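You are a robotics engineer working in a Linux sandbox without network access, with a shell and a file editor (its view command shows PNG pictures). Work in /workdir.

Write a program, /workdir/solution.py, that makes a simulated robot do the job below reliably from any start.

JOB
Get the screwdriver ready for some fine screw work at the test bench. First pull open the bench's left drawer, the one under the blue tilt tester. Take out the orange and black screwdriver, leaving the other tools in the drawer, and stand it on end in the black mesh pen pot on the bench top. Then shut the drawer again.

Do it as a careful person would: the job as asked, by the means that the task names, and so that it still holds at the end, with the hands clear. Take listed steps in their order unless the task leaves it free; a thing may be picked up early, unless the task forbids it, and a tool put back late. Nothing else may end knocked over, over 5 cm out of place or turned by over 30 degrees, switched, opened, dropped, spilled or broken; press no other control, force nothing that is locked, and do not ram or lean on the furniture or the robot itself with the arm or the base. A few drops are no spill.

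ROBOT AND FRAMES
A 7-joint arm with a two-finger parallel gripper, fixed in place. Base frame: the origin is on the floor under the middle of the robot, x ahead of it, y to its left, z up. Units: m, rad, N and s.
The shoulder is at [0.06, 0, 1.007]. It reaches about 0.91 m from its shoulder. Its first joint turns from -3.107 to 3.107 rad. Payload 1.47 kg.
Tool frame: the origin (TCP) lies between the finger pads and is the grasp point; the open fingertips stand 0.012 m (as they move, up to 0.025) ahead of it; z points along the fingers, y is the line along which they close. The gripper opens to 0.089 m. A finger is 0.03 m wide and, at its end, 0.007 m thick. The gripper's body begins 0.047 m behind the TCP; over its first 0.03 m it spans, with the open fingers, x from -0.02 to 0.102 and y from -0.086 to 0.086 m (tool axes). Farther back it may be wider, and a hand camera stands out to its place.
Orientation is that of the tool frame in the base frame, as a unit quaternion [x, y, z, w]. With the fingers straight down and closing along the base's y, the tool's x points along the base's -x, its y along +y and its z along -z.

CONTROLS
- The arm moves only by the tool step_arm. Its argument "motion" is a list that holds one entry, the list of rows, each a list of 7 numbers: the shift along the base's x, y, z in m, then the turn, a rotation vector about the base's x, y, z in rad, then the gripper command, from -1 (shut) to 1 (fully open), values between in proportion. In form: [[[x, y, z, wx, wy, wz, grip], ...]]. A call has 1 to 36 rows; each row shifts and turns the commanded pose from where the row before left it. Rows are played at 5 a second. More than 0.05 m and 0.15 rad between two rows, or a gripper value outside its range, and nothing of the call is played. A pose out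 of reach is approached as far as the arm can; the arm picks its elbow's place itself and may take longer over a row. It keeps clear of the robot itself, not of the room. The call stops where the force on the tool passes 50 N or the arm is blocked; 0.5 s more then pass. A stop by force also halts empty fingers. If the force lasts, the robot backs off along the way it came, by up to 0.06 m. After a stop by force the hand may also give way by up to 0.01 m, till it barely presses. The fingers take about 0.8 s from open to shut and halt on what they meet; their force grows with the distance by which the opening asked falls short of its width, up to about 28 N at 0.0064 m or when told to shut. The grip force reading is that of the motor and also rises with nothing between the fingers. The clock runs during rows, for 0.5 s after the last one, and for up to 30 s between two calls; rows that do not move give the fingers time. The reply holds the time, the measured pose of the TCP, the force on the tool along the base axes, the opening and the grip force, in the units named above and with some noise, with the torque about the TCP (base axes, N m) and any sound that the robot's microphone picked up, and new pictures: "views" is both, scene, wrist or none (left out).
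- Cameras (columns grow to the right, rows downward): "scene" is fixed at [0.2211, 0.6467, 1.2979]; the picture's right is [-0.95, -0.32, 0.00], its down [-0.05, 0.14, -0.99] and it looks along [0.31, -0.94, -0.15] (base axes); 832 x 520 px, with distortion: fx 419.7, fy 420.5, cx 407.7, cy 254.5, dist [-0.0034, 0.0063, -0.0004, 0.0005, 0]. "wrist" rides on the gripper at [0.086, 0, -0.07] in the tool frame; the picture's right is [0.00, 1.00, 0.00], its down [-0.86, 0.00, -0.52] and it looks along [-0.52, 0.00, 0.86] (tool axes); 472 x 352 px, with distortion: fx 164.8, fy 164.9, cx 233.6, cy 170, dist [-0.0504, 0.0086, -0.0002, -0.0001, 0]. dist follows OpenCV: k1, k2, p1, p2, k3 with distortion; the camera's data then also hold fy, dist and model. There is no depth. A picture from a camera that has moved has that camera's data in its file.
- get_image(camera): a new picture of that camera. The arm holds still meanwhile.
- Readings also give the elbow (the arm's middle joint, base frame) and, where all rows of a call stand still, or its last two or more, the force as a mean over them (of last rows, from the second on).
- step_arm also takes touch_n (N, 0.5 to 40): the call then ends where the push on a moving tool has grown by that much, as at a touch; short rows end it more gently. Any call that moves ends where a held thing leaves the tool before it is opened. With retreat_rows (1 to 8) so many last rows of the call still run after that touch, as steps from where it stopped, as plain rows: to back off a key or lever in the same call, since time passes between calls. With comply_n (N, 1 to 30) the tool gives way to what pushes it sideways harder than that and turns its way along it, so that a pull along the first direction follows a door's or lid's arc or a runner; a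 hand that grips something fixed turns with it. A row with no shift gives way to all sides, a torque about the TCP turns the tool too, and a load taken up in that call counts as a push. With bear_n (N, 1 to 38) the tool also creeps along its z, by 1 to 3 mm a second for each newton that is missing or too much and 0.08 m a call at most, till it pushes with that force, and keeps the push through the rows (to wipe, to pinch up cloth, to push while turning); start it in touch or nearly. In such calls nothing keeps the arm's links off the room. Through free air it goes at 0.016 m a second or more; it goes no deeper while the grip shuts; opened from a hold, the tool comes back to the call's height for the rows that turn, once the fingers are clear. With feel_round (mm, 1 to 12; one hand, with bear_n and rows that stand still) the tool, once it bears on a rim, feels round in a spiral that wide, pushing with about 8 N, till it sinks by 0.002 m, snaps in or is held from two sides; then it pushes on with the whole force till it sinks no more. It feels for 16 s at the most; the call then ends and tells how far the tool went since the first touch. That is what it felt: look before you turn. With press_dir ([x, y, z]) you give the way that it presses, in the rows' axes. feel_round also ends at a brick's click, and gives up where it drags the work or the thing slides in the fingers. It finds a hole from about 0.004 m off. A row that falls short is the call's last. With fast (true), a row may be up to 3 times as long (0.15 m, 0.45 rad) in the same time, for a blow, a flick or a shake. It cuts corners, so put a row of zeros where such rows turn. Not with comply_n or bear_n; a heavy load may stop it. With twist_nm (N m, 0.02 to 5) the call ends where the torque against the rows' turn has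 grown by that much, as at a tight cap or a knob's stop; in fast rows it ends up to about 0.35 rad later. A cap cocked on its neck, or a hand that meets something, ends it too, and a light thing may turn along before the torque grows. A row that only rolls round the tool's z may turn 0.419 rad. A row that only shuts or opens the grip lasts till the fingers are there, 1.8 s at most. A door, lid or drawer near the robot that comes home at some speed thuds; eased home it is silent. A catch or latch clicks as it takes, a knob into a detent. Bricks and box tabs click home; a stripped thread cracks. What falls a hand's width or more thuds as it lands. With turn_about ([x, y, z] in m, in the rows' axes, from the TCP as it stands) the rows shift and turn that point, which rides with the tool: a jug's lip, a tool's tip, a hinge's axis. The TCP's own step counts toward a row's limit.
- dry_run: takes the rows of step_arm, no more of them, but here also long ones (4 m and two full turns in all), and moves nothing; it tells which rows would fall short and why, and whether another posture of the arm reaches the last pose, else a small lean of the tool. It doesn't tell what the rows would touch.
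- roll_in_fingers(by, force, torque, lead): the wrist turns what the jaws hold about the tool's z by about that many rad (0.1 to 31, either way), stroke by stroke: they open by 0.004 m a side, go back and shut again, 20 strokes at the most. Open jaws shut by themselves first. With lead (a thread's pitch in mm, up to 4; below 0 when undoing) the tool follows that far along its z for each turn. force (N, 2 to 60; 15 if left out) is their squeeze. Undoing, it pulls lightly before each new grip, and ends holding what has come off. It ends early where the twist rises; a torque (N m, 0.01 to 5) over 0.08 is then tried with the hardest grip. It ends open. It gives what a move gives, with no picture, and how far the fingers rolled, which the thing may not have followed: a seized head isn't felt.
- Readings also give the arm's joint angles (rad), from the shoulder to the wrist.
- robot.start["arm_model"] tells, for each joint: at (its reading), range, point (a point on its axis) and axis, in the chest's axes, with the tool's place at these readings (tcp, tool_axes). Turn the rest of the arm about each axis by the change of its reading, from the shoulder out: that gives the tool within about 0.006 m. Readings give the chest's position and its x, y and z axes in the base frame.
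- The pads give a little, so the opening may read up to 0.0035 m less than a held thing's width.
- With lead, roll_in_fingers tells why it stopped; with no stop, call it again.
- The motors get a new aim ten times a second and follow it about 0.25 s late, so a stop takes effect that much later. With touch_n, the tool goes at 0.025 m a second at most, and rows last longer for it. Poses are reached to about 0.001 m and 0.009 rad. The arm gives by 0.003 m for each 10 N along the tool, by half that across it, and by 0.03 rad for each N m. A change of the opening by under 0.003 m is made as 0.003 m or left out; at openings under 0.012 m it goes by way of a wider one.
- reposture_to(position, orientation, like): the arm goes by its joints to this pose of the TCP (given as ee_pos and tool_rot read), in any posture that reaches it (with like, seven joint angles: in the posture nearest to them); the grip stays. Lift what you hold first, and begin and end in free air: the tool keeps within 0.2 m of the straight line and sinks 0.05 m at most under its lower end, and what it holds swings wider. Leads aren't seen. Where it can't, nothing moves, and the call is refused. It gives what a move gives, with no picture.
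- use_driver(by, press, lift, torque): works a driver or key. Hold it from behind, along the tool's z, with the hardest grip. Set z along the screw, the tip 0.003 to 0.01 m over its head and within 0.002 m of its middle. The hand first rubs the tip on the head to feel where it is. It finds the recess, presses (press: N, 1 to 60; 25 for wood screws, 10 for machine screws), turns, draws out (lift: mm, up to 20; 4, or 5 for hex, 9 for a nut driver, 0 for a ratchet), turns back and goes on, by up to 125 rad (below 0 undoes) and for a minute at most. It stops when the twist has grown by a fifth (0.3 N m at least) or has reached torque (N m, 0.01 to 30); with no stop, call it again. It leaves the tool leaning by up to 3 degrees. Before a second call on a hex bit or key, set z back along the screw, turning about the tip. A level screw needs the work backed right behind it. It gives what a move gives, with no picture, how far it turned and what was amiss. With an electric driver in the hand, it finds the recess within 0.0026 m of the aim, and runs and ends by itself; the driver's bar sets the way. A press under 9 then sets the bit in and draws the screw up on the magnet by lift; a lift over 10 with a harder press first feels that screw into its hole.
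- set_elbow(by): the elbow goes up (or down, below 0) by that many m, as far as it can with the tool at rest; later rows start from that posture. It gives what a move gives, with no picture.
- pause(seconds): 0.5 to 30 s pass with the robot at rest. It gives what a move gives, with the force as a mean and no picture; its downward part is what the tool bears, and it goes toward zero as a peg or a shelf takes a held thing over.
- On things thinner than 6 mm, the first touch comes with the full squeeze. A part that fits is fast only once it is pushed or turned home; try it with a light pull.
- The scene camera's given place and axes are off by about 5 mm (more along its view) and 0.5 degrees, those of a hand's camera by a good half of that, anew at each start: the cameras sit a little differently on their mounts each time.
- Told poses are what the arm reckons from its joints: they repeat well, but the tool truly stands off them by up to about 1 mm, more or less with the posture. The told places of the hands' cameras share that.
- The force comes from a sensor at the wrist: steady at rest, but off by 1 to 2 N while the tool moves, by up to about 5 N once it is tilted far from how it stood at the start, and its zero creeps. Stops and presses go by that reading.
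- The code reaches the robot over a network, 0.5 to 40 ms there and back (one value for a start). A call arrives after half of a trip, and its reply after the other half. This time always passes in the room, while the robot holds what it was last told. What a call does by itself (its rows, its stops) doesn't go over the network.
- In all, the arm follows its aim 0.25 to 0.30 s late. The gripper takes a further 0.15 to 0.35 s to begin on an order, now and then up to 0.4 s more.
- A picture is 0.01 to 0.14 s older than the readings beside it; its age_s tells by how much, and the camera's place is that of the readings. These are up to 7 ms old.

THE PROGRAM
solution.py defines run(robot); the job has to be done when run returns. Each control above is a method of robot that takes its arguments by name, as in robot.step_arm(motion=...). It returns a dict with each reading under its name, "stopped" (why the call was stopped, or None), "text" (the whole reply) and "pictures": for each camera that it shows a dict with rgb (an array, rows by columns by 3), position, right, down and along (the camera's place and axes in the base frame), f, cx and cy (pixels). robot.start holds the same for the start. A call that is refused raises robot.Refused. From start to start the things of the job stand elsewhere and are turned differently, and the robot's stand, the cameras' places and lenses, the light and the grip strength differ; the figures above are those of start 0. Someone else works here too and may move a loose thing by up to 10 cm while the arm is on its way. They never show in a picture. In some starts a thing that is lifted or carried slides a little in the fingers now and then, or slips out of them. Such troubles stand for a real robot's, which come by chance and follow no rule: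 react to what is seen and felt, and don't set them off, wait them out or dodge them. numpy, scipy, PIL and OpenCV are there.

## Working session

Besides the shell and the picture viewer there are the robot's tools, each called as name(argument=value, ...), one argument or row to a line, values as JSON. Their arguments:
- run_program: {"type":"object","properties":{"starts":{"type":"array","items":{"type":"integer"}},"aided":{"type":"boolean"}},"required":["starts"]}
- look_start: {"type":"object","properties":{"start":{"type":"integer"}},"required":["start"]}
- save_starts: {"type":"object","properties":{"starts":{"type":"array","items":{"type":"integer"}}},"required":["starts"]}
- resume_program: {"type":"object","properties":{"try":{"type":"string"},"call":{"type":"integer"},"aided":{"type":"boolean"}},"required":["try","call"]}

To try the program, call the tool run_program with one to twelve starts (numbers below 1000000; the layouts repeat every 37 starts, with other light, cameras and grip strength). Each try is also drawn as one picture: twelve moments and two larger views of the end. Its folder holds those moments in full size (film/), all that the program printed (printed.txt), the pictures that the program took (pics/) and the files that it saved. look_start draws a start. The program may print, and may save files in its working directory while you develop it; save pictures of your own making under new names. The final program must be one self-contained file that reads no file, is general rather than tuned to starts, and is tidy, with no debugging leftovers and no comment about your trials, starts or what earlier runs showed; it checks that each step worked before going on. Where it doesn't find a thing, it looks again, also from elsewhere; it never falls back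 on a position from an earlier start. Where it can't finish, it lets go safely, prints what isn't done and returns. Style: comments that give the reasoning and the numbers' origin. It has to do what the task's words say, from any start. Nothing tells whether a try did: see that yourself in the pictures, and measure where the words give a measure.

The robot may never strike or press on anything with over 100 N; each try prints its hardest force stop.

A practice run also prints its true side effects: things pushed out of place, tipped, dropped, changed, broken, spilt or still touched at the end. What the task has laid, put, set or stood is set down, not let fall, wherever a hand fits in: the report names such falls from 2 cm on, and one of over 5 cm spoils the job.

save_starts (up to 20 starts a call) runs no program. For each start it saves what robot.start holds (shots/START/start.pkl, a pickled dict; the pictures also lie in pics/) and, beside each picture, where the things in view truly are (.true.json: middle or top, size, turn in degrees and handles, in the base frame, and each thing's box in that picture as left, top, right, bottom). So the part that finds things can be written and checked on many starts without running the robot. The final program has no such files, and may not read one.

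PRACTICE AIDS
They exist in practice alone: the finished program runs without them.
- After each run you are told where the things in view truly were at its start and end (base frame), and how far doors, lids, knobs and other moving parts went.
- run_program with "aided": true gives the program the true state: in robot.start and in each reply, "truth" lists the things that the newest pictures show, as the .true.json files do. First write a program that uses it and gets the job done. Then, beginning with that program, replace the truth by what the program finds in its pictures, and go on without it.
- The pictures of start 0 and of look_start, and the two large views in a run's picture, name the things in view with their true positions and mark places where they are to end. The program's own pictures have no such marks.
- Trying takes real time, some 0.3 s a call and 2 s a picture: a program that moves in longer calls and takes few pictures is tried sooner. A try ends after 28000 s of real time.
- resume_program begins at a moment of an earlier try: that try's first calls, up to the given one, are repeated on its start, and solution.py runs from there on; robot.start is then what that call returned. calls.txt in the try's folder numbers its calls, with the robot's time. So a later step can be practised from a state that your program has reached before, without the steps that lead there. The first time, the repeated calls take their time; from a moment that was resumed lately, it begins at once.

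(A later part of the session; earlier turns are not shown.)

```bash
cd /workdir; for s in 7 13 14 9 17 18; do echo "== $s"; grep -E '^(!!!|shift|pick|touched|pinch screw|LOST|END)' runs/014_start$s/log.txt | sed 's/np.float64//g; s/array//g' | cut -c1-210; done
```

```text
== 7
shift (([-0.036,  0.   ,  0.006]), ([0.985, 0.   , 0.174])) (0.044, 0.033, (0.010999999999999996), (0.015548040476738289)) [-0.163  0.059 -0.985] [-0.   -0.05  0.  ]
pinch screwdriver 0.0336 [-0.1, -0.3, 0.2]
pick (([0.124, 0.   , 0.036]), ([-0.985, -0.   , -0.174])) (0.02, 0.006, (0.010999999999999996), (0.02899638614257386)) [ 0.163 -0.059 -0.985]
pinch screwdriver 0.0061 [-0.3, 0.0, 0.1]
END {'name': 'cross screwdriver', 'centre': [0.429, -0.528, 1.005], 'size': [0.204, 0.034, 0.031], 'yaw': 137.0, 'tilt': 93, 'foot_top_z': [0.903, 1.108], 'handles': [[0.432, -0.531, 0.949]]}
== 13
shift (([ 0.124, -0.   ,  0.017]), ([-1., -0., -0.])) (0.015, 0.006, (0.007999999999999993), (0.005164137342899401)) [-0.464  0.073 -0.883] [ 0.075 -0.     0.   ]
pinch screwdriver 0.006 [0.2, 0.2, 0.8]
pick (([ 0.124, -0.   ,  0.036]), ([-0.985, -0.   , -0.174])) (0.02, 0.006, (0.010999999999999996), (0.041484471290278296)) [ 0.036  0.17  -0.985]
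pinch screwdriver 0.006 [0.2, 0.3, 0.4]
END {'name': 'cross screwdriver', 'centre': [0.08, -0.627, 1.005], 'size': [0.204, 0.034, 0.031], 'yaw': 85.0, 'tilt': 93, 'foot_top_z': [0.903, 1.108], 'handles': [[0.079, -0.631, 0.949]]}
== 14
shift (([0.124, 0.   , 0.019]), ([-1., -0.,  0.])) (0.015, 0.006, (0.0059999999999999915), (0.020581421489754195)) [-0.196  0.64  -0.743] [-0.    -0.075  0.   ]
pinch screwdriver 0.0055 [-0.2, 0.3, -0.6]
pick (([ 0.124, -0.   ,  0.037]), ([-0.985,  0.   , -0.174])) (0.02, 0.006, (0.009999999999999995), (0.02664979670657553)) [-0.21   0.024 -0.977]
pinch screwdriver 0.0059 [-0.6, -0.2, -0.1]
END {'name': 'cross screwdriver', 'centre': [0.631, -0.02, 1.005], 'size': [0.204, 0.034, 0.031], 'yaw': 167.0, 'tilt': 93, 'foot_top_z': [0.903, 1.108], 'handles': [[0.635, -0.021, 0.949]]}
== 9
shift (([0.035, 0.   , 0.016]), ([-1., -0.,  0.])) (0.044, 0.033, (0.006999999999999992), (0.008272000039736173)) [-0.231  0.071 -0.97 ] [0.075 0.025 0.   ]
pinch screwdriver 0.0324 [-0.1, 0.2, -0.1]
pick (([ 0.124, -0.   ,  0.036]), ([-0.985,  0.   , -0.174])) (0.02, 0.006, (0.010999999999999996), (0.029156228492179748)) [ 0.051  0.166 -0.985]
pinch screwdriver 0.0059 [0.0, 1.1, 0.0]
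END {'name': 'cross screwdriver', 'centre': [0.43, -0.458, 1.005], 'size': [0.204, 0.034, 0.031], 'yaw': 130.0, 'tilt': 93, 'foot_top_z': [0.903, 1.108], 'handles': [[0.432, -0.461, 0.949]]}
== 17
pick (([0.124, 0.   , 0.036]), ([-0.985,  0.   , -0.174])) (0.02, 0.006, (0.010999999999999996), (0.04601468700204516)) [-0.009  0.173 -0.985]
pinch screwdriver 0.006 [-0.1, -0.1, 0.3]
LOST stopped in row 6: the held thing left the tool; the commanded pose is now the measured one
!!! the screwdriver slipped out of the fingers
pick (([ 0.124, -0.   ,  0.036]), ([-0.985, -0.   , -0.174])) (0.02, 0.006, (0.010999999999999996), (0.012247819521758699)) [-0.024  0.172 -0.985]
pinch screwdriver 0.006 [0.0, 0.1, 0.2]
LOST stopped in row 6: the held thing left the tool; the commanded pose is now the measured one
!!! the screwdriver slipped out of the fingers
shift (([0.036, 0.   , 0.019]), ([-0.985,  0.   , -0.174])) (0.044, 0.033, (0.010999999999999996), (0.051002901437244855)) [ 0.004  0.295 -0.956] [-0.     0.025  0.   ]
pinch screwdriver 0.034 [0.5, 0.2, 0.6]
shift (([0.036, 0.   , 0.019]), ([-0.985, -0.   , -0.174])) (0.044, 0.033, (0.010999999999999996), (0.051002901437244855)) [ 0.004  0.295 -0.956] [-0. -0.  0.]
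pinch screwdriver 0.0336 [-0.2, -1.1, 2.7]
shift (([0.036, 0.   , 0.019]), ([-0.985, -0.   , -0.174])) (0.044, 0.033, (0.010999999999999996), (0.051002901437244855)) [ 0.004  0.295 -0.956] [-0. -0.  0.]
pinch screwdriver 0.0336 [0.2, 1.9, 1.9]
shift (([0.036, 0.   , 0.019]), ([-0.985,  0.   , -0.174])) (0.044, 0.033, (0.010999999999999996), (0.051002901437244855)) [ 0.004  0.295 -0.956] [-0. -0.  0.]
pinch screwdriver 0.0336 [-0.3, -0.6, 0.7]
shift (([0.036, 0.   , 0.019]), ([-0.985,  0.   , -0.174])) (0.044, 0.033, (0.010999999999999996), (0.05093626721980517)) [ 0.     0.293 -0.956] [-0. -0.  0.]
pinch screwdriver 0.0336 [0.0, -0.4, 1.1]
shift (([0.036, 0.   , 0.019]), ([-0.985,  0.   , -0.174])) (0.044, 0.033, (0.010999999999999996), (0.05093626721980517)) [ 0.     0.293 -0.956] [-0. -0.  0.]
pinch screwdriver 0.0336 [0.3, 0.1, 0.5]
shift (([0.036, 0.   , 0.019]), ([-0.985, -0.   , -0.174])) (0.044, 0.033, (0.010999999999999996), (0.051002901437244855)) [-0.004  0.295 -0.956] [-0. -0.  0.]
pinch screwdriver 0.0336 [-0.5, -0.5, 0.3]
shift (([ 0.036, -0.   ,  0.019]), ([-0.985, -0.   , -0.174])) (0.044, 0.033, (0.010999999999999996), (0.05093461035719017)) [-0.007  0.293 -0.956] [-0. -0.  0.]
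pinch screwdriver 0.0336 [0.0, -0.8, 0.8]
!!! GAVE UP it did not work in ten goes
== 18
pick (([0.124, 0.   , 0.036]), ([-0.985, -0.   , -0.174])) (0.02, 0.006, (0.010999999999999996), (0.020894023647893462)) [-0.018  0.173 -0.985]
pinch screwdriver 0.006 [0.0, 0.1, 0.6]
LOST stopped in row 6: the held thing left the tool; the commanded pose is now the measured one
!!! the screwdriver slipped out of the fingers
pick (([0.124, 0.   , 0.036]), ([-0.985, -0.   , -0.174])) (0.02, 0.006, (0.010999999999999996), (0.009357299178319164)) [-0.003  0.174 -0.985]
pinch screwdriver 0.006 [0.2, -0.1, 0.5]
END {'name': 'cross screwdriver', 'centre': [0.43, -0.462, 1.005], 'size': [0.204, 0.034, 0.031], 'yaw': 144.0, 'tilt': 93, 'foot_top_z': [0.903, 1.108], 'handles': [[0.434, -0.464, 0.949]]}
```

```bash
cd /workdir; ls; ls src; wc -l src/*.py; cat mk_aided.sh; cat src/a_geom.py src/z_dev.py src/b_arm.py
```

```text
__pycache__
base.py
cam.py
kin.py
lab.py
mk_aided.sh
mont.py
old
pics
recmont.py
runs
shots
solution.py
src
start0
t1.py
t2.py
t3.py
t4.py
tab.py
v
a_geom.py
b_arm.py
c_room.py
d_move.py
e_cam.py
f_plan.py
g_job_aided.py
h_job.py
i_aided.py
x1.py
x2.py
x3.py
z_dev.py
   70 src/a_geom.py
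   90 src/b_arm.py
   55 src/c_room.py
  160 src/d_move.py
   12 src/e_cam.py
  137 src/f_plan.py
  170 src/g_job_aided.py
  267 src/h_job.py
   36 src/i_aided.py
    7 src/x1.py
   39 src/x2.py
   79 src/x3.py
   25 src/z_dev.py
 1147 total
cat src/a_geom.py src/z_dev.py src/b_arm.py src/c_room.py src/d_move.py src/e_cam.py src/f_plan.py src/h_job.py src/i_aided.py > solution.py
from collections import namedtuple
from itertools import product

import cv2
import numpy as np
from scipy.optimize import minimize
from scipy.spatial.transform import Rotation

X, Y, Z = np.eye(3)


def unit(v):
    return np.asarray(v, float) / np.linalg.norm(v)


def turn(axis, degrees):
    return Rotation.from_rotvec(unit(axis) * np.radians(degrees)).as_matrix()


def rotvec(R):
    return Rotation.from_matrix(R).as_rotvec()


def tool_axes(fingers, camera_side):
    """The orientation with z along `fingers` and x as near as can be to `camera_side`."""
    z = unit(fingers)
    x = unit(camera_side - z * (camera_side @ z))
    return np.column_stack([x, np.cross(z, x), z])


def between(a, b, shift=0.025, angle=0.1):
    """Even steps of a straight move from pose a (left out) to pose b."""
    d, w = b[0] - a[0], rotvec(b[1] @ a[1].T)
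    n = int(max(1, np.ceil(np.linalg.norm(d) / shift), np.ceil(np.linalg.norm(w) / angle)))
    return [(a[0] + d * k / n, Rotation.from_rotvec(w * k / n).as_matrix() @ a[1]) for k in range(1, n + 1)]


def along(poses, **steps):
    return [poses[0]] + [s for a, b in zip(poses, poses[1:]) for s in between(a, b, **steps)]


def beads(a, b, r0, r1=None, n=2):
    """Spheres (x, y, z, radius) in a row."""
    return np.linspace([*a, r0], [*b, r0 if r1 is None else r1], n)


def fingertip(width):
    """How far the tips stand ahead of the TCP: they swing on 0.055 m links, 0.012 open to 0.025 shut."""
    return np.sqrt(0.055 ** 2 - (width / 2 - 0.009) ** 2) - 0.030


def hand_spheres(width):
    """The gripper and its camera at an opening, in the tool frame."""
    tip, y = fingertip(width), width / 2
    parts = []
    for side in (-1, 1):
        for x in (-0.011, 0, 0.011):
            parts.append(beads((x, side * (y + 0.004), tip - 0.004), (x, side * (y + 0.006), tip - 0.035),
                               0.004, 0.006, 5))
        for x in (-0.006, 0.006):
            parts.append(beads((x, side * (y + 0.012), tip - 0.043), (x, side * (y + 0.028), tip - 0.063),
                               0.010, 0.013, 3))
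            parts.append(beads((x, side * (y + 0.028), tip - 0.075), (x, side * 0.042, -0.09), 0.013))
        parts.append(beads((0, side * 0.02, -0.085), (0, side * 0.012, -0.135), 0.036, 0.04, 3))
        parts.append(beads((0, side * 0.012, -0.066), (0, side * 0.034, -0.066), 0.021))
        parts.append(beads((0.087, side * 0.006, -0.073), (0.089, side * 0.006, -0.083), 0.018))
    parts.append(beads((0.075, 0, -0.088), (0.045, 0, -0.11), 0.012, n=3))
    parts.append(beads((-0.04, 0, -0.105), (-0.04, 0, -0.125), 0.022))
    parts.append(beads((0, 0, -0.17), (0, 0, -0.25), 0.055, 0.046, 4))
    return np.vstack(parts)
import pickle, sys
np.set_printoptions(precision=3, suppress=True, linewidth=250)
REC = []
def log(*a):
    with open('log.txt', 'a') as f: print(*a, file=f)
def truth(reply, name):
    x = [t for t in reply.get('truth') or [] if name in t['name']]
    return x[0] if x else None
def true_driver(reply, bench):
    t = truth(reply, 'screwdriver')
    if t is None: return None
    c, h = bench.local(np.array(t['centre'])), bench.local(np.array(t['handles'][0]))
    d = unit(c - h)
    return c - d * LENGTH / 2, d
def true_pot(reply, bench):
    t = truth(reply, 'pot')
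    return t and bench.local(np.array(t['centre']))[:2]
def record(m, cam, label):
    cam.reply, cam.bench = m.reply, m.bench
    REC.append((label, cam.picture, m.reply.get('truth'), m.bench.place if m.bench else None, m.bench.opened if m.bench else 0, m.measured, m.width))
    if m.bench and m.reply.get('truth'):
        d = true_driver(m.reply, m.bench); P, R = m.pose
        log('SNAP', len(REC) - 1, label, 't', m.reply['t'], 'drv', *(d or ()), 'inhand', *(((d[0] - P) @ R, d[1] @ R) if d and m.asked_width == 0 else ()), 'pot', true_pot(m.reply, m.bench))
    else:
        log('SNAP', len(REC) - 1, label, 't', m.reply['t'])
class Arm:
    """Kinematics for whole batches of postures (rows of seven joint angles)."""

    def __init__(self, start):
        model, chest = start["arm_model"], np.array(start["chest position"])
        self.at, self.range = np.array(model["at"]), np.array(model["range"])
        self.points = np.array(model["point"]) + chest
        self.axes = np.array([unit(a) for a in model["axis"]])
        self.tcp = np.array(model["tcp"]) + chest
        self.tool = Rotation.from_quat(start["tool_rot"]).as_matrix()
        self.shoulder = self.points[1]
        self.cross = [np.cross(a, np.eye(3)).T for a in self.axes]

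    def forward(self, Q):
        """TCP, orientation, and each joint's point and axis."""
        R, t = np.tile(np.eye(3), (len(Q), 1, 1)), np.zeros((len(Q), 3))
        points, axes = [], []
        for i, K in enumerate(self.cross):
            points.append(R @ self.points[i] + t)
            axes.append(R @ self.axes[i])
            angle = (Q[:, i] - self.at[i])[:, None, None]
            R = R @ (np.eye(3) + np.sin(angle) * K + (1 - np.cos(angle)) * (K @ K))
            t = points[-1] - R @ self.points[i]
        return R @ self.tcp + t, R @ self.tool, np.stack(points, 1), np.stack(axes, 1)

    def towards(self, Q, pose, damping=1e-6):
        """One step of least joint motion to the pose; also the error that it sets out to remove."""
        p, R, points, axes = self.forward(Q)
        J = np.concatenate([np.cross(axes, p[:, None] - points), axes], 2)
        error = np.hstack([pose[0] - p, rotvec(pose[1] @ R.transpose(0, 2, 1))])
        step = J @ np.linalg.solve(J.transpose(0, 2, 1) @ J + damping * np.eye(6), error[..., None])
        return step[..., 0], np.linalg.norm(error, axis=1)

    def postures(self, pose, seeds=150):
        """Many different postures that reach the pose."""
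        Q = np.random.default_rng(0).uniform(*self.range.T, (seeds, 7))
        for _ in range(30):
            step, error = self.towards(Q, pose, 1e-4)
            Q = Q + step / np.maximum(1, np.abs(step).max(1, keepdims=True) / 0.6)
            Q = (Q + np.pi) % (2 * np.pi) - np.pi
        return Q[(error < 1e-3) & (self.joint_room(Q) > 0.1)]

    def follow(self, Q, poses):
        """The postures along a path. step_arm takes the least joint motion, so they can be foretold."""
        trail, strain = [], np.zeros(len(Q))
        for pose in poses:
            before = Q
            for _ in range(2):
                step, error = self.towards(Q, pose)
                Q = Q + np.clip(step, -0.5, 0.5)
            strain = np.maximum(strain, np.abs(Q - before).max(1) + 10 * error)
            trail.append(Q)
        return np.stack(trail, 1), strain

    def joint_room(self, Q):
        return np.minimum(Q - self.range[:, 0], self.range[:, 1] - Q).min(-1)

    def link_spheres(self, Q):
        """Centres and radii of spheres round upper arm, elbow, forearm and wrist."""
        _, _, P, A = self.forward(Q)
        shoulder, elbow, wrist = P[:, 1], P[:, 3], P[:, 4]
        balls = [(shoulder + A[:, 1] * 0.085, 0.06), (shoulder + A[:, 2] * 0.11 + A[:, 1] * 0.085, 0.06),
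                 (shoulder + A[:, 2] * 0.12, 0.06), (shoulder + A[:, 2] * 0.21, 0.055),
                 (elbow, 0.06), (elbow - A[:, 3] * 0.09, 0.06),
                 (wrist - A[:, 4] * 0.29 - A[:, 3] * 0.085, 0.06), (wrist - A[:, 4] * 0.25 - A[:, 3] * 0.02, 0.055),
                 (wrist - A[:, 4] * 0.17, 0.05), (wrist - A[:, 4] * 0.09 + A[:, 5] * 0.03, 0.055),
                 (wrist + A[:, 5] * 0.045, 0.05), (wrist - A[:, 5] * 0.02, 0.05)]
        return np.stack([c for c, _ in balls], 1), np.array([r for _, r in balls])

    def own_gap(self, links, radii, hand, hand_radii):
        """Least gap of forearm and hand to the upper arm and to the stand (column, plate, camera mast)."""
        far = np.concatenate([links[:, 8:], hand], 1)
        far_radii = np.r_[radii[8:], hand_radii]
        upper = np.linalg.norm(far[:, :, None] - links[:, None, :4], axis=-1) - far_radii[:, None] - radii[:4]
        sx, sy, sz = self.shoulder
        plate = sz - 0.267
        stand = np.array([[sx, sy, 0, sx, sy, sz + 0.01, 0.065], [-0.14, -0.135, 0, 0.155, 0.215, plate, 0],
                          [-0.11, 0.175, 0, -0.11, 0.175, 1.7, 0.04], [-0.11, 0.175, 1.55, -0.05, 0.175, 1.7, 0.1]])
        return np.minimum.reduce([upper.min((1, 2)), gap(far, far_radii, stand),
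                                  gap(links[:, 3:8], radii[3:8], stand[1:])])


def gap(centres, radii, blocks):
    """Least gap between spheres (last but one axis) and blocks: rows of low corner, high corner, rounding."""
    least = np.full(centres.shape[:-2], np.inf)
    for block in blocks:
        out = np.maximum(block[:3] - centres, centres - block[3:6])
        distance = np.linalg.norm(np.maximum(out, 0), axis=-1) + np.minimum(out.max(-1), 0)
        least = np.minimum(least, (distance - radii).min(-1) - block[6])
    return least
```

```bash
cd /workdir; cat src/c_room.py src/d_move.py src/e_cam.py
```

```text
# Bench frame: origin on the floor under the shut drawer's handle, x to the right along the bench,
# y into the bench, z up. The furniture's own measures were triangulated from hand camera pictures.
TOP, EDGE, LEFT_END = 0.900, -0.012, -0.405  # the top's height, front edge and left end
TOP_UNDERSIDE = 0.860
BAR = 0.798                                  # the handle bar's height; it is 0.012 thick
PANEL_FACE, PANEL_BACK, PANEL_TOP = 0.038, 0.057, 0.858
FLOOR, SIDE, SIDE_TOP = 0.747, 0.278, 0.832  # the drawer's floor, and its side walls' inner face and top
TRAVEL = 0.415
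POT_RADIUS, POT_HEIGHT, POT_FLOOR = 0.040, 0.098, 0.004
LENGTH, HANDLE, HANDLE_RADIUS = 0.204, 0.103, 0.0165  # the screwdriver


class Bench:
    """Where the bench stands, how far its drawer is out, and what the arm has to keep clear of."""

    def __init__(self, x, y, degrees):
        self.place = np.array([x, y, degrees], float)
        self.origin, self.axes = np.array([x, y, 0.0]), turn(Z, degrees)
        self.opened = 0.0
        self.pot = None
        self.tools = np.zeros((0, 4))  # spheres over the other tools in the drawer

    def to_base(self, pose):
        return self.origin + self.axes @ pose[0], self.axes @ pose[1]

    def local(self, points):
        return (points - self.origin) @ self.axes

    def in_drawer(self, point):
        return abs(point[0]) < SIDE and PANEL_BACK - self.opened < point[1] < 0.1 and FLOOR - 0.01 < point[2] < PANEL_TOP

    def blocks(self, opened=None, floor=True, pot=True):
        out = self.opened if opened is None else opened
        rows = [[LEFT_END, EDGE, TOP_UNDERSIDE, 2, 1, TOP, 0], [-0.37, PANEL_FACE, 0, 2, 1, TOP, 0],
                [0.45, -0.01, 0.78, 2, 1, 0.81, 0], [-3, 0.7, 0, 3, 1, 3, 0],   # other handles, wall
                [-0.33, 0.05, TOP, 0.11, 1, 0.95, 0], [0.2, 0.05, TOP, 2, 1, 0.96, 0],  # instruments
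                [-0.33, 0.08, TOP, 2, 1, 0.99, 0], [-0.33, 0.17, TOP, 2, 1, 1.08, 0]]
        rows += [[-0.29, PANEL_FACE - out, 0.73, 0.29, PANEL_BACK - out, PANEL_TOP, 0],
                 [-0.065, -out, BAR, 0.065, PANEL_FACE - out, BAR, 0.007],
                 [-0.3, PANEL_FACE - out, 0.73, -SIDE, 1, SIDE_TOP, 0],
                 [SIDE, PANEL_FACE - out, 0.73, 0.3, 1, SIDE_TOP, 0]]
        if floor:
            rows.append([-0.29, PANEL_FACE - out, 0.73, 0.29, 1, FLOOR, 0])
        if pot and self.pot is not None:
            rows.append([*(self.pot - 0.03), TOP, *(self.pot + 0.03), TOP + POT_HEIGHT - 0.01, 0.012])
        return np.array(rows, float)


def sweep(poses, spheres):
    """The centres of spheres that ride with the tool, at each of the poses."""
    return np.array([p + spheres[:, :3] @ R.T for p, R in poses])


def path_gap(poses, spheres, blocks):
    return gap(sweep(along(poses), spheres), spheres[:, 3], blocks).min()
class Trouble(Exception):
    """A step did not work."""


OPEN = 0.0888
STILL = [0.0] * 6


class Mover:
    """Moves the arm. Poses are (position, orientation matrix) in the bench frame."""

    def __init__(self, robot):
        self.robot, self.arm = robot, Arm(robot.start)
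        self.bench = None
        self.asked_width = OPEN
        self.load = np.zeros((0, 4))  # spheres round what is held, in the tool frame
        self.body = np.array([s for s in hand_spheres(0.05) if s[3] > 0.012])
        self.note(robot.start, resync=True)

    def note(self, reply, resync=False):
        self.reply = reply
        self.q = np.array(reply["joint angles"])
        self.measured = np.array(reply["ee_pos"]), Rotation.from_quat(reply["tool_rot"]).as_matrix()
        if resync or reply["stopped"]:
            self.commanded = self.measured
        return reply

    def to_base(self, pose):
        return self.bench.to_base(pose) if self.bench else pose

    @property
    def pose(self):
        return self.bench.local(self.measured[0]), self.bench.axes.T @ self.measured[1]

    @property
    def width(self):
        return self.reply["width"]

    def play(self, rows, **options):
        grip = float(np.clip(2 * self.asked_width / OPEN - 1, -1, 1))
        for first in range(0, len(rows), 36):
            part = [[*map(float, row), grip] for row in rows[first:first + 36]]
            reply = self.robot.step_arm(motion=[part], **options)
            self.note(reply)
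            if reply["stopped"]:
                break
        return reply["stopped"]

    def move(self, *poses, speed=0.15, **options):
        """Straight moves through the poses; returns why the arm stopped early, if it did."""
        path = along([self.commanded] + [self.to_base(p) for p in poses], shift=speed / 5, angle=0.12)
        self.commanded = path[-1]
        return self.play([np.r_[b[0] - a[0], rotvec(b[1] @ a[1].T)] for a, b in zip(path, path[1:])], **options)

    def reach(self, *poses, **options):
        """A move that has to get to its end."""
        stopped = self.move(*poses, **options)
        if stopped or np.linalg.norm(self.measured[0] - self.commanded[0]) > 0.008:
            self.commanded = self.measured
            raise Trouble(f"the hand did not get there ({stopped or 'out of reach'})")

    def grip(self, width):
        self.asked_width = width
        self.play([STILL] * 3)

    def look(self, label=''):
        """A hand camera picture with the arm at rest, as pictures lag behind the readings."""
        self.play([STILL] * 2, views="wrist")
        camera = Camera(self.reply["pictures"]["wrist"], self.bench)
        record(self, camera, label)  # DEV
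        return camera

    def ease(self, trail, blocks, hand=None):
        """How comfortable rows of postures are at their worst: 1 is ample, below 0 will not do."""
        count, steps, _ = trail.shape
        Q = trail.reshape(-1, 7)
        p, R, _, _ = self.arm.forward(Q)
        links, radii = self.arm.link_spheres(Q)
        body = p[:, None] + self.body[:, :3] @ R.transpose(0, 2, 1)
        # The spheres are up to 0.02 m too big where the arm folds, and up to 0.02 m too small elsewhere.
        marks = [(self.arm.joint_room(Q) - 0.03) / 0.25,
                 (self.arm.own_gap(links, radii, body, self.body[:, 3]) + 0.015) / 0.05]
        if self.bench:
            marks.append((gap(self.bench.local(links), radii, blocks) - 0.02) / 0.04)
            if hand is not None:
                centres = self.bench.local(p[:, None] + hand[:, :3] @ R.transpose(0, 2, 1))
                marks.append((gap(centres, hand[:, 3], blocks) - 0.008) / 0.015)
        else:
            marks.append((p[:, 2] - 1.12) / 0.05)  # nothing is known of the room: stay above all furniture
        return np.minimum.reduce(marks).reshape(count, steps).min(1)

    def rate(self, Q, poses, blocks):
        """The ease of a path of straight moves when begun in each of the postures Q."""
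        trail, strain = self.arm.follow(Q, along([self.to_base(p) for p in poses]))
        # Near a singular posture the joints race, and the arm may come out on another branch.
        return np.minimum(self.ease(trail, blocks), (0.4 - strain) / 0.15)

    def route(self, goal, blocks):
        """Postures through which the joints can run straight to the goal, or None."""
        hand = np.vstack([hand_spheres(self.asked_width), self.load])

        def ease(starts, ends):
            share = np.linspace(0, 1, 24)[1:, None]
            return self.ease(starts[:, None] * (1 - share) + ends[:, None] * share, blocks, hand)

        here = self.q[None]
        needed = min(0.3, self.ease(here[None], blocks, hand)[0] - 0.05)
        if ease(here, goal[None])[0] > needed:
            return [goal]
        spread = np.linspace(0.2, 1.0, 120)[:, None] * np.random.default_rng(1).normal(size=(120, 7))
        vias = (self.q + goal) / 2 + spread
        vias = vias[self.ease(vias[:, None], blocks, hand) > 0.5]
        if len(vias):
            fine = np.minimum(ease(np.tile(here, (len(vias), 1)), vias), ease(vias, np.tile(goal, (len(vias), 1))))
            if fine.max() > needed:
                return [vias[np.argmax(fine > needed)], goal]
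        return None

    def swing(self, postures):
        """Goes by the joints, in pieces short enough that the tool keeps to the way that was checked."""
        for goal in postures:
            pieces = int(np.ceil(np.abs(goal - self.q).max() - 0.02))
            for q in np.linspace(self.q, goal, pieces + 1)[1:]:
                p, R, _, _ = self.arm.forward(q[None])
                self.note(self.robot.reposture_to(position=p[0].tolist(), like=q.tolist(),
                                                  orientation=Rotation.from_matrix(R[0]).as_quat().tolist()))
                self.commanded = self.measured
                if np.abs(self.q - q).max() > 0.1 or self.reply['stopped']: log('   swing off', q, self.q - q, self.reply['stopped'])  # DEV
                if self.reply["stopped"]:
                    raise Trouble(f"the arm was stopped ({self.reply['stopped']})")

    def begin(self, options, blocks=None, reluctance=0.25):
        """Of the (cost, poses) options, goes to the start of the best in a posture that lasts; returns its index."""
        around = self.bench.blocks() if self.bench else None
        blocks = around if blocks is None else blocks
        found = []
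        for index, (cost, poses) in sorted(enumerate(options), key=lambda o: o[1][0]):
            if found and cost > sorted(f[0] for f in found)[:4][-1]:
                break
            first = self.to_base(poses[0])
            near, strain = self.arm.follow(self.q[None], between(self.measured, first))
            Q = np.vstack([near[strain < 1, -1], self.arm.postures(first)])
            if len(Q):
                ease = self.rate(Q, poses, blocks)
                total = cost + 3 * (1 - np.minimum(ease, 1)) + reluctance * np.linalg.norm(Q - self.q, axis=1)
                found += [(total[k], index, Q[k]) for k in np.argsort(total)[:6] if ease[k] > 0.25]
        for total, index, q in sorted(found, key=lambda f: f[0])[:16]:
            way = self.route(q, around)
            try:
                if way:
                    self.swing(way)
                    # The arm may settle with its elbow elsewhere than asked, so the path is rated afresh.
                    ease = self.rate(self.q[None], options[index][1], blocks)[0]
                    log('begin', index, len(options), 'cost %.2f total %.2f ease %.2f' % (options[index][0], total, ease), q, len(way), self.reply['t'])  # DEV
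                    if ease > 0.1:
                        return index
            except self.robot.Refused as e:
                log('refused', e)  # DEV
                continue
        return None
class Camera:
    """A picture with its camera's place, in the bench frame (or the base frame, with no bench)."""

    def __init__(self, picture, bench=None):
        self.picture = picture
        self.position = np.array(picture["position"], float)
        self.axes = np.array([picture["right"], picture["down"], picture["along"]], float)
        if bench:
            self.position, self.axes = bench.local(self.position), self.axes @ bench.axes
        self.focal = np.array([picture["f"], picture.get("fy", picture["f"])])
        self.centre = np.array([picture["cx"], picture["cy"]])
        self.dist = np.array(picture.get("dist", np.zeros(5)), float)
```

```bash
cd /workdir; cat src/f_plan.py
```

```text
def pitched(degrees, camera_side=Z, yaw=0):
    """Fingers towards the bench, so many degrees below level, then turned about the vertical."""
    return turn(Z, yaw) @ turn(X, -degrees) @ tool_axes(Y, camera_side)


def backed(pose, by):
    return pose[0] - pose[1][:, 2] * by, pose[1]


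def shifted(pose, by):
    return pose[0] + by, pose[1]


def seen_from(pose, driver):
    return (driver[0] - pose[0]) @ pose[1], driver[1] @ pose[1]


def carried_by(pose, grip):
    return pose[0] + pose[1] @ grip[0], pose[1] @ grip[1]


def driver_spheres(butt, d):
    return np.vstack([beads(butt + d * 0.015, butt + d * (HANDLE - 0.012), 0.0155, 0.012, 6),
                      beads(butt + d * HANDLE, butt + d * (LENGTH - 0.004), 0.004, n=9)])


def tool_gap(centres, radii, tools):
    """Least gap between spheres and the spheres that stand for the other tools."""
    apart = np.linalg.norm(centres[..., None, :] - tools[:, :3], axis=-1) - radii[:, None] - tools[:, 3]
    return apart.min(initial=1)


Grasp = namedtuple("Grasp", "cost pose opening thickness overlap room")
ON_SHAFT = 0.124  # from the butt: the handle, half a finger's width and 0.006 to spare
APPROACH = 0.11


def grasps(bench, driver, spots, sides, pitches, rolls):
    """Ways to grip the lying screwdriver, best first. A spot is (distance from the butt, thickness, opening);
    side -1 has the camera over the handle. The hand leans along the screwdriver by pitch and across it by roll."""
    butt, d = driver
    walls, solids, found = bench.blocks(floor=False), bench.blocks(), []
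    for (spot, thickness, opening), side in product(spots, sides):
        hand = hand_spheres(opening)
        tips, bulk = hand[hand[:, 2] > -0.005], hand[hand[:, 3] > 0.012]
        for pitch, roll in product(pitches, rolls):
            R = turn(d, roll) @ tool_axes(tool_axes(d, -Z)[:, 0], side * d) @ turn(Y, -pitch)
            for overlap in np.arange(0.016, 0.0039, -0.001):  # as deep as the fingertips can go past the axis
                at = backed((butt + d * (spot + abs(pitch) / 5000), R), fingertip(opening) - overlap)
                ends = sweep([at], tips)
                if min(gap(ends, tips[:, 3], solids)[0], tool_gap(ends, tips[:, 3], bench.tools)) > 0.0015:
                    break
            else:
                continue
            room = min(path_gap([backed(at, APPROACH), at], hand, walls), path_gap([at], bulk, solids))
            if room > 0.002:
                cost = abs(roll) / 30 + max(0, 0.014 - room) * 150 + max(0, 0.011 - overlap) * 300
                found.append(Grasp(cost + abs(pitch + 10) / 30, at, opening, thickness, overlap, room))
    return sorted(found, key=lambda g: g.cost)


def carrying_grasps(bench, driver):
    """Sure grips on the shaft. With the camera over the handle, the hand sees how the screwdriver sits in it."""
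    found = grasps(bench, driver, [(ON_SHAFT, 0.006, 0.02)], [-1], (0, -10, -20, -30), (0, -7, 7, -14, 14, -21, 21))
    return [g for g in found if g.overlap > 0.0085 and g.room > 0.007]


def shifting_grasps(bench, driver):
    """Any grip that will do for moving the screwdriver a short way."""
    spots = [(0.035, 0.033, 0.044), (0.06, 0.031, 0.042), (ON_SHAFT, 0.006, 0.015), (0.15, 0.006, 0.015)]
    return grasps(bench, driver, spots, (-1, 1), range(-30, 31, 10), range(-42, 43, 7))


def shifts(bench, driver, grasp):
    """Paths, with their costs, that take the screwdriver to a clear part of the drawer's floor."""
    butt, d = driver
    at, walls = grasp.pose, bench.blocks(floor=False)
    grip = seen_from(at, driver)
    body, hand = driver_spheres(*grip), hand_spheres(grasp.opening)
    both = np.vstack([body, hand])
    needed = min(0.005, path_gap([at], both, walls) - 0.001)
    steps = np.arange(-0.15, 0.151, 0.025)
    moves = sorted(product(steps, steps, (0, -25, 25)), key=lambda m: np.hypot(m[0], m[1]) + abs(m[2]) / 600)
    for dx, dy, yaw in moves:
        end = at[0] + [dx, dy, 0], turn(Z, yaw) @ at[1]
        butt, d = carried_by(end, grip)
        upright = backed((butt + d * ON_SHAFT, tool_axes(-Z, -d) @ turn(Y, 10)), 0.013)
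        if not bench.in_drawer(butt) or path_gap([backed(upright, APPROACH), upright], hand, walls) < 0.02:
            continue
        path = [shifted(at, Z * 0.012), shifted(end, Z * 0.012), end]  # high enough to pass over flat tools
        if path_gap([at] + path, both, walls) > needed and path_gap([end], body, walls) > 0.015:
            passing = tool_gap(sweep(along(path[:2]), both), both[:, 3], bench.tools)
            landing = tool_gap(sweep([end], both), both[:, 3], bench.tools)
            yield 4 * np.hypot(dx, dy) + abs(yaw) / 100 + 200 * (max(0, 0.002 - passing) + max(0, 0.012 - landing)), path


def way_out(at, driver):
    """From the grasp to free air over the drawer."""
    butt, d = driver
    if butt[2] > TOP_UNDERSIDE:
        return [shifted(at, Z * 0.03), shifted(at, Z * 0.14)]
    out = min(0, EDGE - 0.05 - max(butt[1], butt[1] + d[1] * LENGTH), -0.1 - at[0][1])
    clear = backed(shifted(at, Z * 0.025 + Y * out), 0.01)
    return [shifted(at, Z * 0.02), clear, backed(shifted(clear, Z * (0.89 - clear[0][2])), 0.04)]


def standing(grip, pot, heading, height, tilt=0):
    """The tool's pose that holds the screwdriver tip up, with its butt over the pot's middle at that height."""
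    R = turn(Z, heading) @ turn(X, -tilt) @ tool_axes(Z, Y) @ tool_axes(grip[1], Z).T
    return np.r_[pot, height] - R @ grip[0], R


OVER_RIM = TOP + POT_HEIGHT + 0.022


def way_in(grip, pot, heading):
    """Poses before the pot, over it, and on its floor."""
    over = standing(grip, pot, heading, OVER_RIM)
    return [shifted(over, -Y * 0.08), over, standing(grip, pot, heading, TOP + POT_FLOOR)]


def carries(bench, start, grip, body):
    """Paths, with their costs and headings, from `start` to where the camera sees the pot past the handle."""
    load, blocks = np.vstack([body, driver_spheres(*grip)]), bench.blocks()
    needed = min(0.015, path_gap([start], load, blocks) - 0.002)
    for heading in (0, 25, -25, 50, -50):
        rest = way_in(grip, bench.pot, heading)
        rest.append(backed(rest[-1], 0.08))
        if path_gap(rest, body, blocks) < 0.006:
            continue
        aside = -0.1 if heading >= 0 else 0.1
        sight = shifted(standing(grip, bench.pot, heading, 0.99, 50), turn(Z, heading / 2) @ [aside, -0.21, 0])
        w = rotvec(sight[1] @ start[1].T)
        for w in [w] + ([w - unit(w) * 2 * np.pi] if np.linalg.norm(w) > 2 else []):
            half = (start[0] + sight[0]) / 2 + Z * 0.02, Rotation.from_rotvec(w / 2).as_matrix() @ start[1]
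            if path_gap([start, half, sight, rest[0]], load, blocks) > needed:
                yield abs(heading) / 60 + np.linalg.norm(w) / 6, heading, [start, half, sight], rest
```

```bash
cd /workdir; cat src/h_job.py src/i_aided.py
```

```text
BY_HANDLE = 0.14  # further out, the handle comes too near the robot's stand; the front panel is held from above instead


class Job(Mover):

    def go(self, options, purpose, **more):
        index = self.begin(options, **more)
        if index is None:
            raise Trouble(f"the arm has no clear way to {purpose}")
        return index

    def view(self, x, y, z, pitch, yaw=0, label=''):
        self.go([(abs(more) / 30, [(np.array([x, y, z]), pitched(pitch, Z, yaw + more))])
                 for more in (0, -15, 15, -30, 30)], "look")
        return self.look(label)

    def pinch(self, thickness, what):
        """Shuts the fingers and checks by their opening that they hold what they should."""
        self.grip(0)
        log('pinch', what, self.width, self.reply['contact_force'])  # DEV
        if not -0.0045 < self.width - thickness < 0.004:
            raise Trouble(f"the fingers did not close on the {what}")

    def back_off(self, opening, by):
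        self.commanded = self.measured
        self.grip(opening)
        self.reach(backed(self.pose, by), speed=0.1)

    # The drawer

    def slide_by_handle(self, goal):
        bench, options = self.bench, []
        for side, yaw in product((X, -X), (0, -12, 12, -24, 24)):
            R = pitched(12, side, yaw)  # any steeper and the hand would meet the top's overhang
            at, end = (backed((Z * BAR - Y * out, R), 0.003) for out in (bench.opened, goal))
            options.append((abs(yaw) / 30, [backed(at, 0.06), at, end, backed(end, 0.05)]))
        self.grip(0.036)
        before, at, end, _ = options[self.go(options, "the drawer's handle")][1]
        try:
            self.reach(before, backed(at, 0.035))
            self.reach(at, touch_n=6)
            self.pinch(0.012, "drawer's handle")
            if goal > 0:
                self.move(end, speed=0.06, comply_n=10)
            else:  # eased home, until the frame stops it
                self.move(shifted(end, -Y * 0.015), speed=0.06, comply_n=10)
                self.commanded = self.measured
                self.move(shifted(self.pose, Y * 0.03), speed=0.02, touch_n=10)
            if self.width > 0.007:
                bench.opened += at[0][1] - self.pose[0][1]
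            log('slid', self.pose[0], self.width, self.reply['contact_force'], self.reply['stopped'])  # DEV
            if abs(bench.opened - goal) > 0.012:
                raise Trouble("the drawer did not follow the hand")
        finally:
            self.back_off(0.036, 0.05)

    def slide_by_panel(self, goal):
        bench, options = self.bench, []
        middle, thickness = (PANEL_FACE + PANEL_BACK) / 2, 0.022
        for side, x in product((X, -X), (0, -0.1, -0.2)):
            at, end = ((np.array([x, middle - out, PANEL_TOP - 0.002]), tool_axes(-Z, side))
                       for out in (bench.opened, goal))
            options.append((abs(x) * 4, [backed(at, 0.06), at, end, backed(end, 0.06)]))
        self.grip(0.046)
        blocks = bench.blocks(opened=max(goal, bench.opened))
        before, at, end, _ = options[self.go(options, "the drawer's front", blocks=blocks)][1]
        try:
            self.reach(before, backed(at, 0.035))
            self.reach(at, touch_n=6)
            self.pinch(thickness, "drawer's front")
            self.grip(thickness + 0.005)  # a loose hold cannot bind on the runners
            self.move(shifted(end, Y * np.sign(goal - bench.opened) * 0.02), speed=0.07)
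            self.move(end, touch_n=8)
            self.pinch(thickness, "drawer's front")
            bench.opened = middle - self.pose[0][1]
            if abs(bench.opened - goal) > 0.02:
                raise Trouble("the drawer stuck on its way")
        finally:
            self.back_off(0.046, 0.06)

    # The screwdriver

    def take(self, driver, grasp):
        """From above the grasp, steers onto the screwdriver by two closer looks and grips it."""
        at = grasp.pose
        for back, allowed in ((APPROACH, 0.015), (0.04, 0.007)):
            self.reach(backed(at, back))
            now = fit_lying([self.look('pre')], driver)
            if now is None or ends_apart(now, driver) > allowed:
                raise Trouble("the screwdriver is not where it was")
            spin = tool_axes(now[1], Z) @ tool_axes(driver[1], Z).T
            at, driver = (now[0] + spin @ (at[0] - driver[0]), spin @ at[1]), now
        self.reach(backed(at, 0.025))
        if self.move(at, speed=0.015, touch_n=4):
            short = np.linalg.norm(self.pose[0] - at[0])
            log('touched short by', short, grasp.overlap, self.reply['contact_force'])  # DEV
            if grasp.overlap - short < 0.003:
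                raise Trouble("the fingers met something above the screwdriver")
            self.reach(backed(self.pose, 0.0005))
        self.pinch(grasp.thickness, "screwdriver")
        self.hold(seen_from(self.pose, driver))
        self.look('gripped')  # DEV
        return self.pose

    def hold(self, grip):
        self.held = grip
        self.load = driver_spheres(*grip) if grip else np.zeros((0, 4))

    def carry(self, *poses, **options):
        """A move with the screwdriver, which may slip out on the way."""
        stopped = self.move(*poses, **options)
        if self.width < 0.002:
            log('LOST', stopped)  # DEV
            self.hold(None)
            raise Trouble("the screwdriver slipped out of the fingers")
        if stopped and "touch_n" not in options:
            raise Trouble(f"the arm was stopped ({stopped})")
        return stopped

    def look_in_hand(self, label=''):
        """Finds how the screwdriver now sits in the fingers, as it may have slid."""
        camera = self.look(label)
        grip = fit_held(camera, self.pose, self.held)
        if grip is None:
            raise Trouble("the screwdriver has slid too far in the fingers")
        self.hold(grip)
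        return camera

    def shift(self, driver):
        """Moves the screwdriver away from the drawer's walls or other tools, to where the shaft can be gripped well."""
        choices = shifting_grasps(self.bench, driver)
        choices = choices[min(self.misses, len(choices) // 2):][:6]  # a grip that has failed is not tried again
        options, chosen = [], []
        for grasp in choices:
            for cost, path in sorted(shifts(self.bench, driver, grasp), key=lambda s: s[0])[:3]:
                options.append((grasp.cost + cost, [backed(grasp.pose, APPROACH), grasp.pose, *path]))
                chosen.append(grasp)
        self.grip(0.02)
        index = self.go(options, "the screwdriver")
        grasp, path = chosen[index], options[index][1][2:]
        log('shift', seen_from(grasp.pose, driver), grasp[2:], grasp.pose[1][:, 2], path[-1][0] - grasp.pose[0])  # DEV
        self.grip(grasp.opening)
        self.misses += 1
        correction = self.take(driver, grasp)[0] - grasp.pose[0]
        path = [shifted(pose, correction) for pose in path]
        self.way_back = path[1:]
        self.carry(*path[:2], speed=0.06)
        self.carry(path[2], touch_n=5)
        self.hold(None)
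        self.misses = 0
        self.back_off(grasp.opening, APPROACH)

    def pick(self, driver, choices):
        bench, options, chosen = self.bench, [], []
        walls = bench.blocks(floor=False)
        for grasp in choices[:6]:
            at = grasp.pose
            grip, out = seen_from(at, driver), way_out(at, driver)
            load = np.vstack([self.body, driver_spheres(*grip)])
            if path_gap([at] + out, load, walls) > min(0.002, path_gap([at], load, walls) - 0.002):
                for cost, _, path, rest in carries(bench, out[-1], grip, self.body):
                    options.append((grasp.cost + cost, [backed(at, APPROACH), at] + out + path[1:] + rest))
                    chosen.append(grasp)
        self.grip(choices[0].opening)
        index = self.begin(options)
        if index is None:
            return False
        grasp = chosen[index]
        log('pick', seen_from(grasp.pose, driver), grasp[2:], grasp.pose[1][:, 2])  # DEV
        at = self.take(driver, grasp)
        out = way_out(at, driver)
        self.way_back = out[::-1] + [at]
        self.carry(*out)
        self.look_in_hand('lifted')
        return True

    def put_in_pot(self):
        bench = self.bench
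        for _ in range(3):
            ways = list(carries(bench, self.pose, self.held, self.body))
            options = [(cost, path + rest) for cost, _, path, rest in ways]
            _, heading, path, _ = ways[self.go(options, "the pen pot", reluctance=2)]
            log('heading', heading)  # DEV
            self.carry(*path[1:])
            pot = locate_pot([self.look_in_hand('sight')], bench.pot)
            if pot is None:
                raise Trouble("the pen pot is not where it was")
            moved, bench.pot = np.linalg.norm(pot - bench.pot), pot
            if moved > 0.03:
                continue
            self.carry(*way_in(self.held, pot, heading)[:2], speed=0.1)
            self.look_in_hand('over')
            self.carry(way_in(self.held, pot, heading)[1])
            blocked = self.carry(standing(self.held, pot, heading, TOP + POT_FLOOR + 0.015), touch_n=3)
            around = locate_pot([self.look_in_hand('in')], pot, 0.03)
            butt = carried_by(self.pose, self.held)[0]
            if not blocked and around is not None and np.linalg.norm(around - butt[:2]) < POT_RADIUS - 0.012:
                self.carry(standing(self.held, (pot + around) / 2, heading, TOP + POT_FLOOR + 0.008), speed=0.03)
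                if self.carry(shifted(self.pose, -Z * 0.022), speed=0.006, touch_n=2):
                    self.look('down')  # DEV
                    self.hold(None)
                    self.grip(0.03)
                    self.back_off(OPEN, 0.09)
                    return
            self.carry(shifted(self.pose, Z * (OVER_RIM - carried_by(self.pose, self.held)[0][2])), speed=0.06)
            self.carry(shifted(self.pose, -Y * 0.08))
        raise Trouble("the screwdriver would not go into the pen pot")

    def free_hand(self):
        """Lays what the hand holds back where it came from, and withdraws."""
        if self.held and self.width > 0.002:
            if self.pose[0][2] > TOP and self.pose[0][1] > EDGE - 0.05:  # out of the pot, and off the bench
                self.move(shifted(self.pose, Z * max(0, OVER_RIM + ON_SHAFT - self.pose[0][2])), speed=0.06)
                self.move(shifted(self.pose, -Y * 0.12))
            if self.pose[0][2] > PANEL_TOP:
                self.go([(0, self.way_back)], "the drawer")
                self.move(*self.way_back[:-1], touch_n=8)
            self.move(self.way_back[-1], touch_n=8)
        self.hold(None)
        self.back_off(max(self.asked_width, self.width + 0.01), 0.08)

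    def find_screwdriver(self):
        bench, cameras = self.bench, []
        self.grip(OPEN)
        for place in ((-0.02, -0.29, 1.02, 62), (-0.14, -0.27, 0.99, 58), (0.12, -0.27, 0.99, 58),
                      (bench.pot[0] - 0.1, -0.16, 1.1, 30), (bench.pot[0] + 0.02, -0.2, 1.02, 15)):
            cameras.append(self.view(*place, label='find'))
            driver = locate_driver(cameras)
            if driver and (len(cameras) > 1):
                bench.tools = other_tools(cameras[0], bench, driver)
                return driver
        raise Trouble("the screwdriver is nowhere to be seen")

    def stands_in_pot(self):
        cameras = [self.look('away'), self.view(self.bench.pot[0] - 0.1, -0.16, 1.1, 30, label='check')]
        pot = locate_pot(cameras, self.bench.pot)
        self.bench.pot = self.bench.pot if pot is None else pot
        driver = locate_driver(cameras)
        return driver and in_pot(self.bench.pot, driver)

    def stand_screwdriver(self):
        self.misses = 0
        for _ in range(10):
            driver = self.find_screwdriver()
            if in_pot(self.bench.pot, driver):
                return
            try:
                choices = carrying_grasps(self.bench, driver)
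                if choices and self.pick(driver, choices):
                    self.put_in_pot()
                    if self.stands_in_pot():
                        return
                else:
                    self.shift(driver)
            except Trouble as trouble:
                log('!!!', trouble)  # DEV
                self.free_hand()
        raise Trouble("it did not work in ten goes")


def ends_apart(a, b):
    return max(np.linalg.norm(a[0] - b[0] + s * (a[1] - b[1])) for s in (0, ON_SHAFT))


def in_pot(pot, driver):
    low = min(driver[0], driver[0] + driver[1] * LENGTH, key=lambda end: end[2])
    return np.linalg.norm(low[:2] - pot) < POT_RADIUS and abs(low[2] - TOP) < 0.02 and abs(driver[1][2]) > 0.8
def exact_driver(cam):
    t = truth(cam.reply, 'screwdriver')
    if t is None: return None
    butt, d = true_driver(cam.reply, cam.bench)
    if abs(d[2]) < 0.05:
        e = cam.bench.axes.T @ turn(Z, t['yaw']) @ X; e *= np.sign(e @ d)
        butt, d = butt + (d - e) * LENGTH / 2, e
    return butt, d
def fit_lying(cams, guess): return exact_driver(cams[-1])
def locate_driver(cams): return next((d for d in map(exact_driver, cams[::-1]) if d), None)
def fit_held(cam, pose, guess):
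    g = seen_from(pose, exact_driver(cam)); g = g[0] * [1, 0, 1], unit(g[1] * [1, 0, 1])
    if g[1] @ guess[1] < 0.999: log('!!! SLID', guess, g)
    return g if g[1][0] < -0.75 else None
def locate_pot(cams, near, reach=0.13): return true_pot(cams[-1].reply, cams[-1].bench)
def other_tools(cam, bench, driver): return np.zeros((0, 4))

def run(robot):
    try:
        m = Job(robot); m.hold(None)
        t = truth(m.reply, 'drawer'); a = unit(t['axis'])
        m.bench = b = Bench(*t['handles'][0][:2], round(np.degrees(np.arctan2(a[1], a[0])) - 270))
        b.pot = np.array([0.155, 0.019])
        m.view(-0.12, -0.17, 1.12, 45, label='bench')
        b.pot = locate_pot([m.view(0.0, -0.17, 0.95, 25, label='bench')], None)
        m.slide_by_handle(BY_HANDLE)
        m.slide_by_panel(TRAVEL)
        m.stand_screwdriver()
        m.slide_by_panel(BY_HANDLE)
        m.slide_by_handle(0)
        m.view(0.05, -0.19, 0.98, 15, label='end')
        log('END', truth(m.reply, 'screwdriver'))
    except Trouble as e:
        log('!!! GAVE UP', e)
    finally:
        pickle.dump(REC, open('rec.pkl', 'wb'))
```

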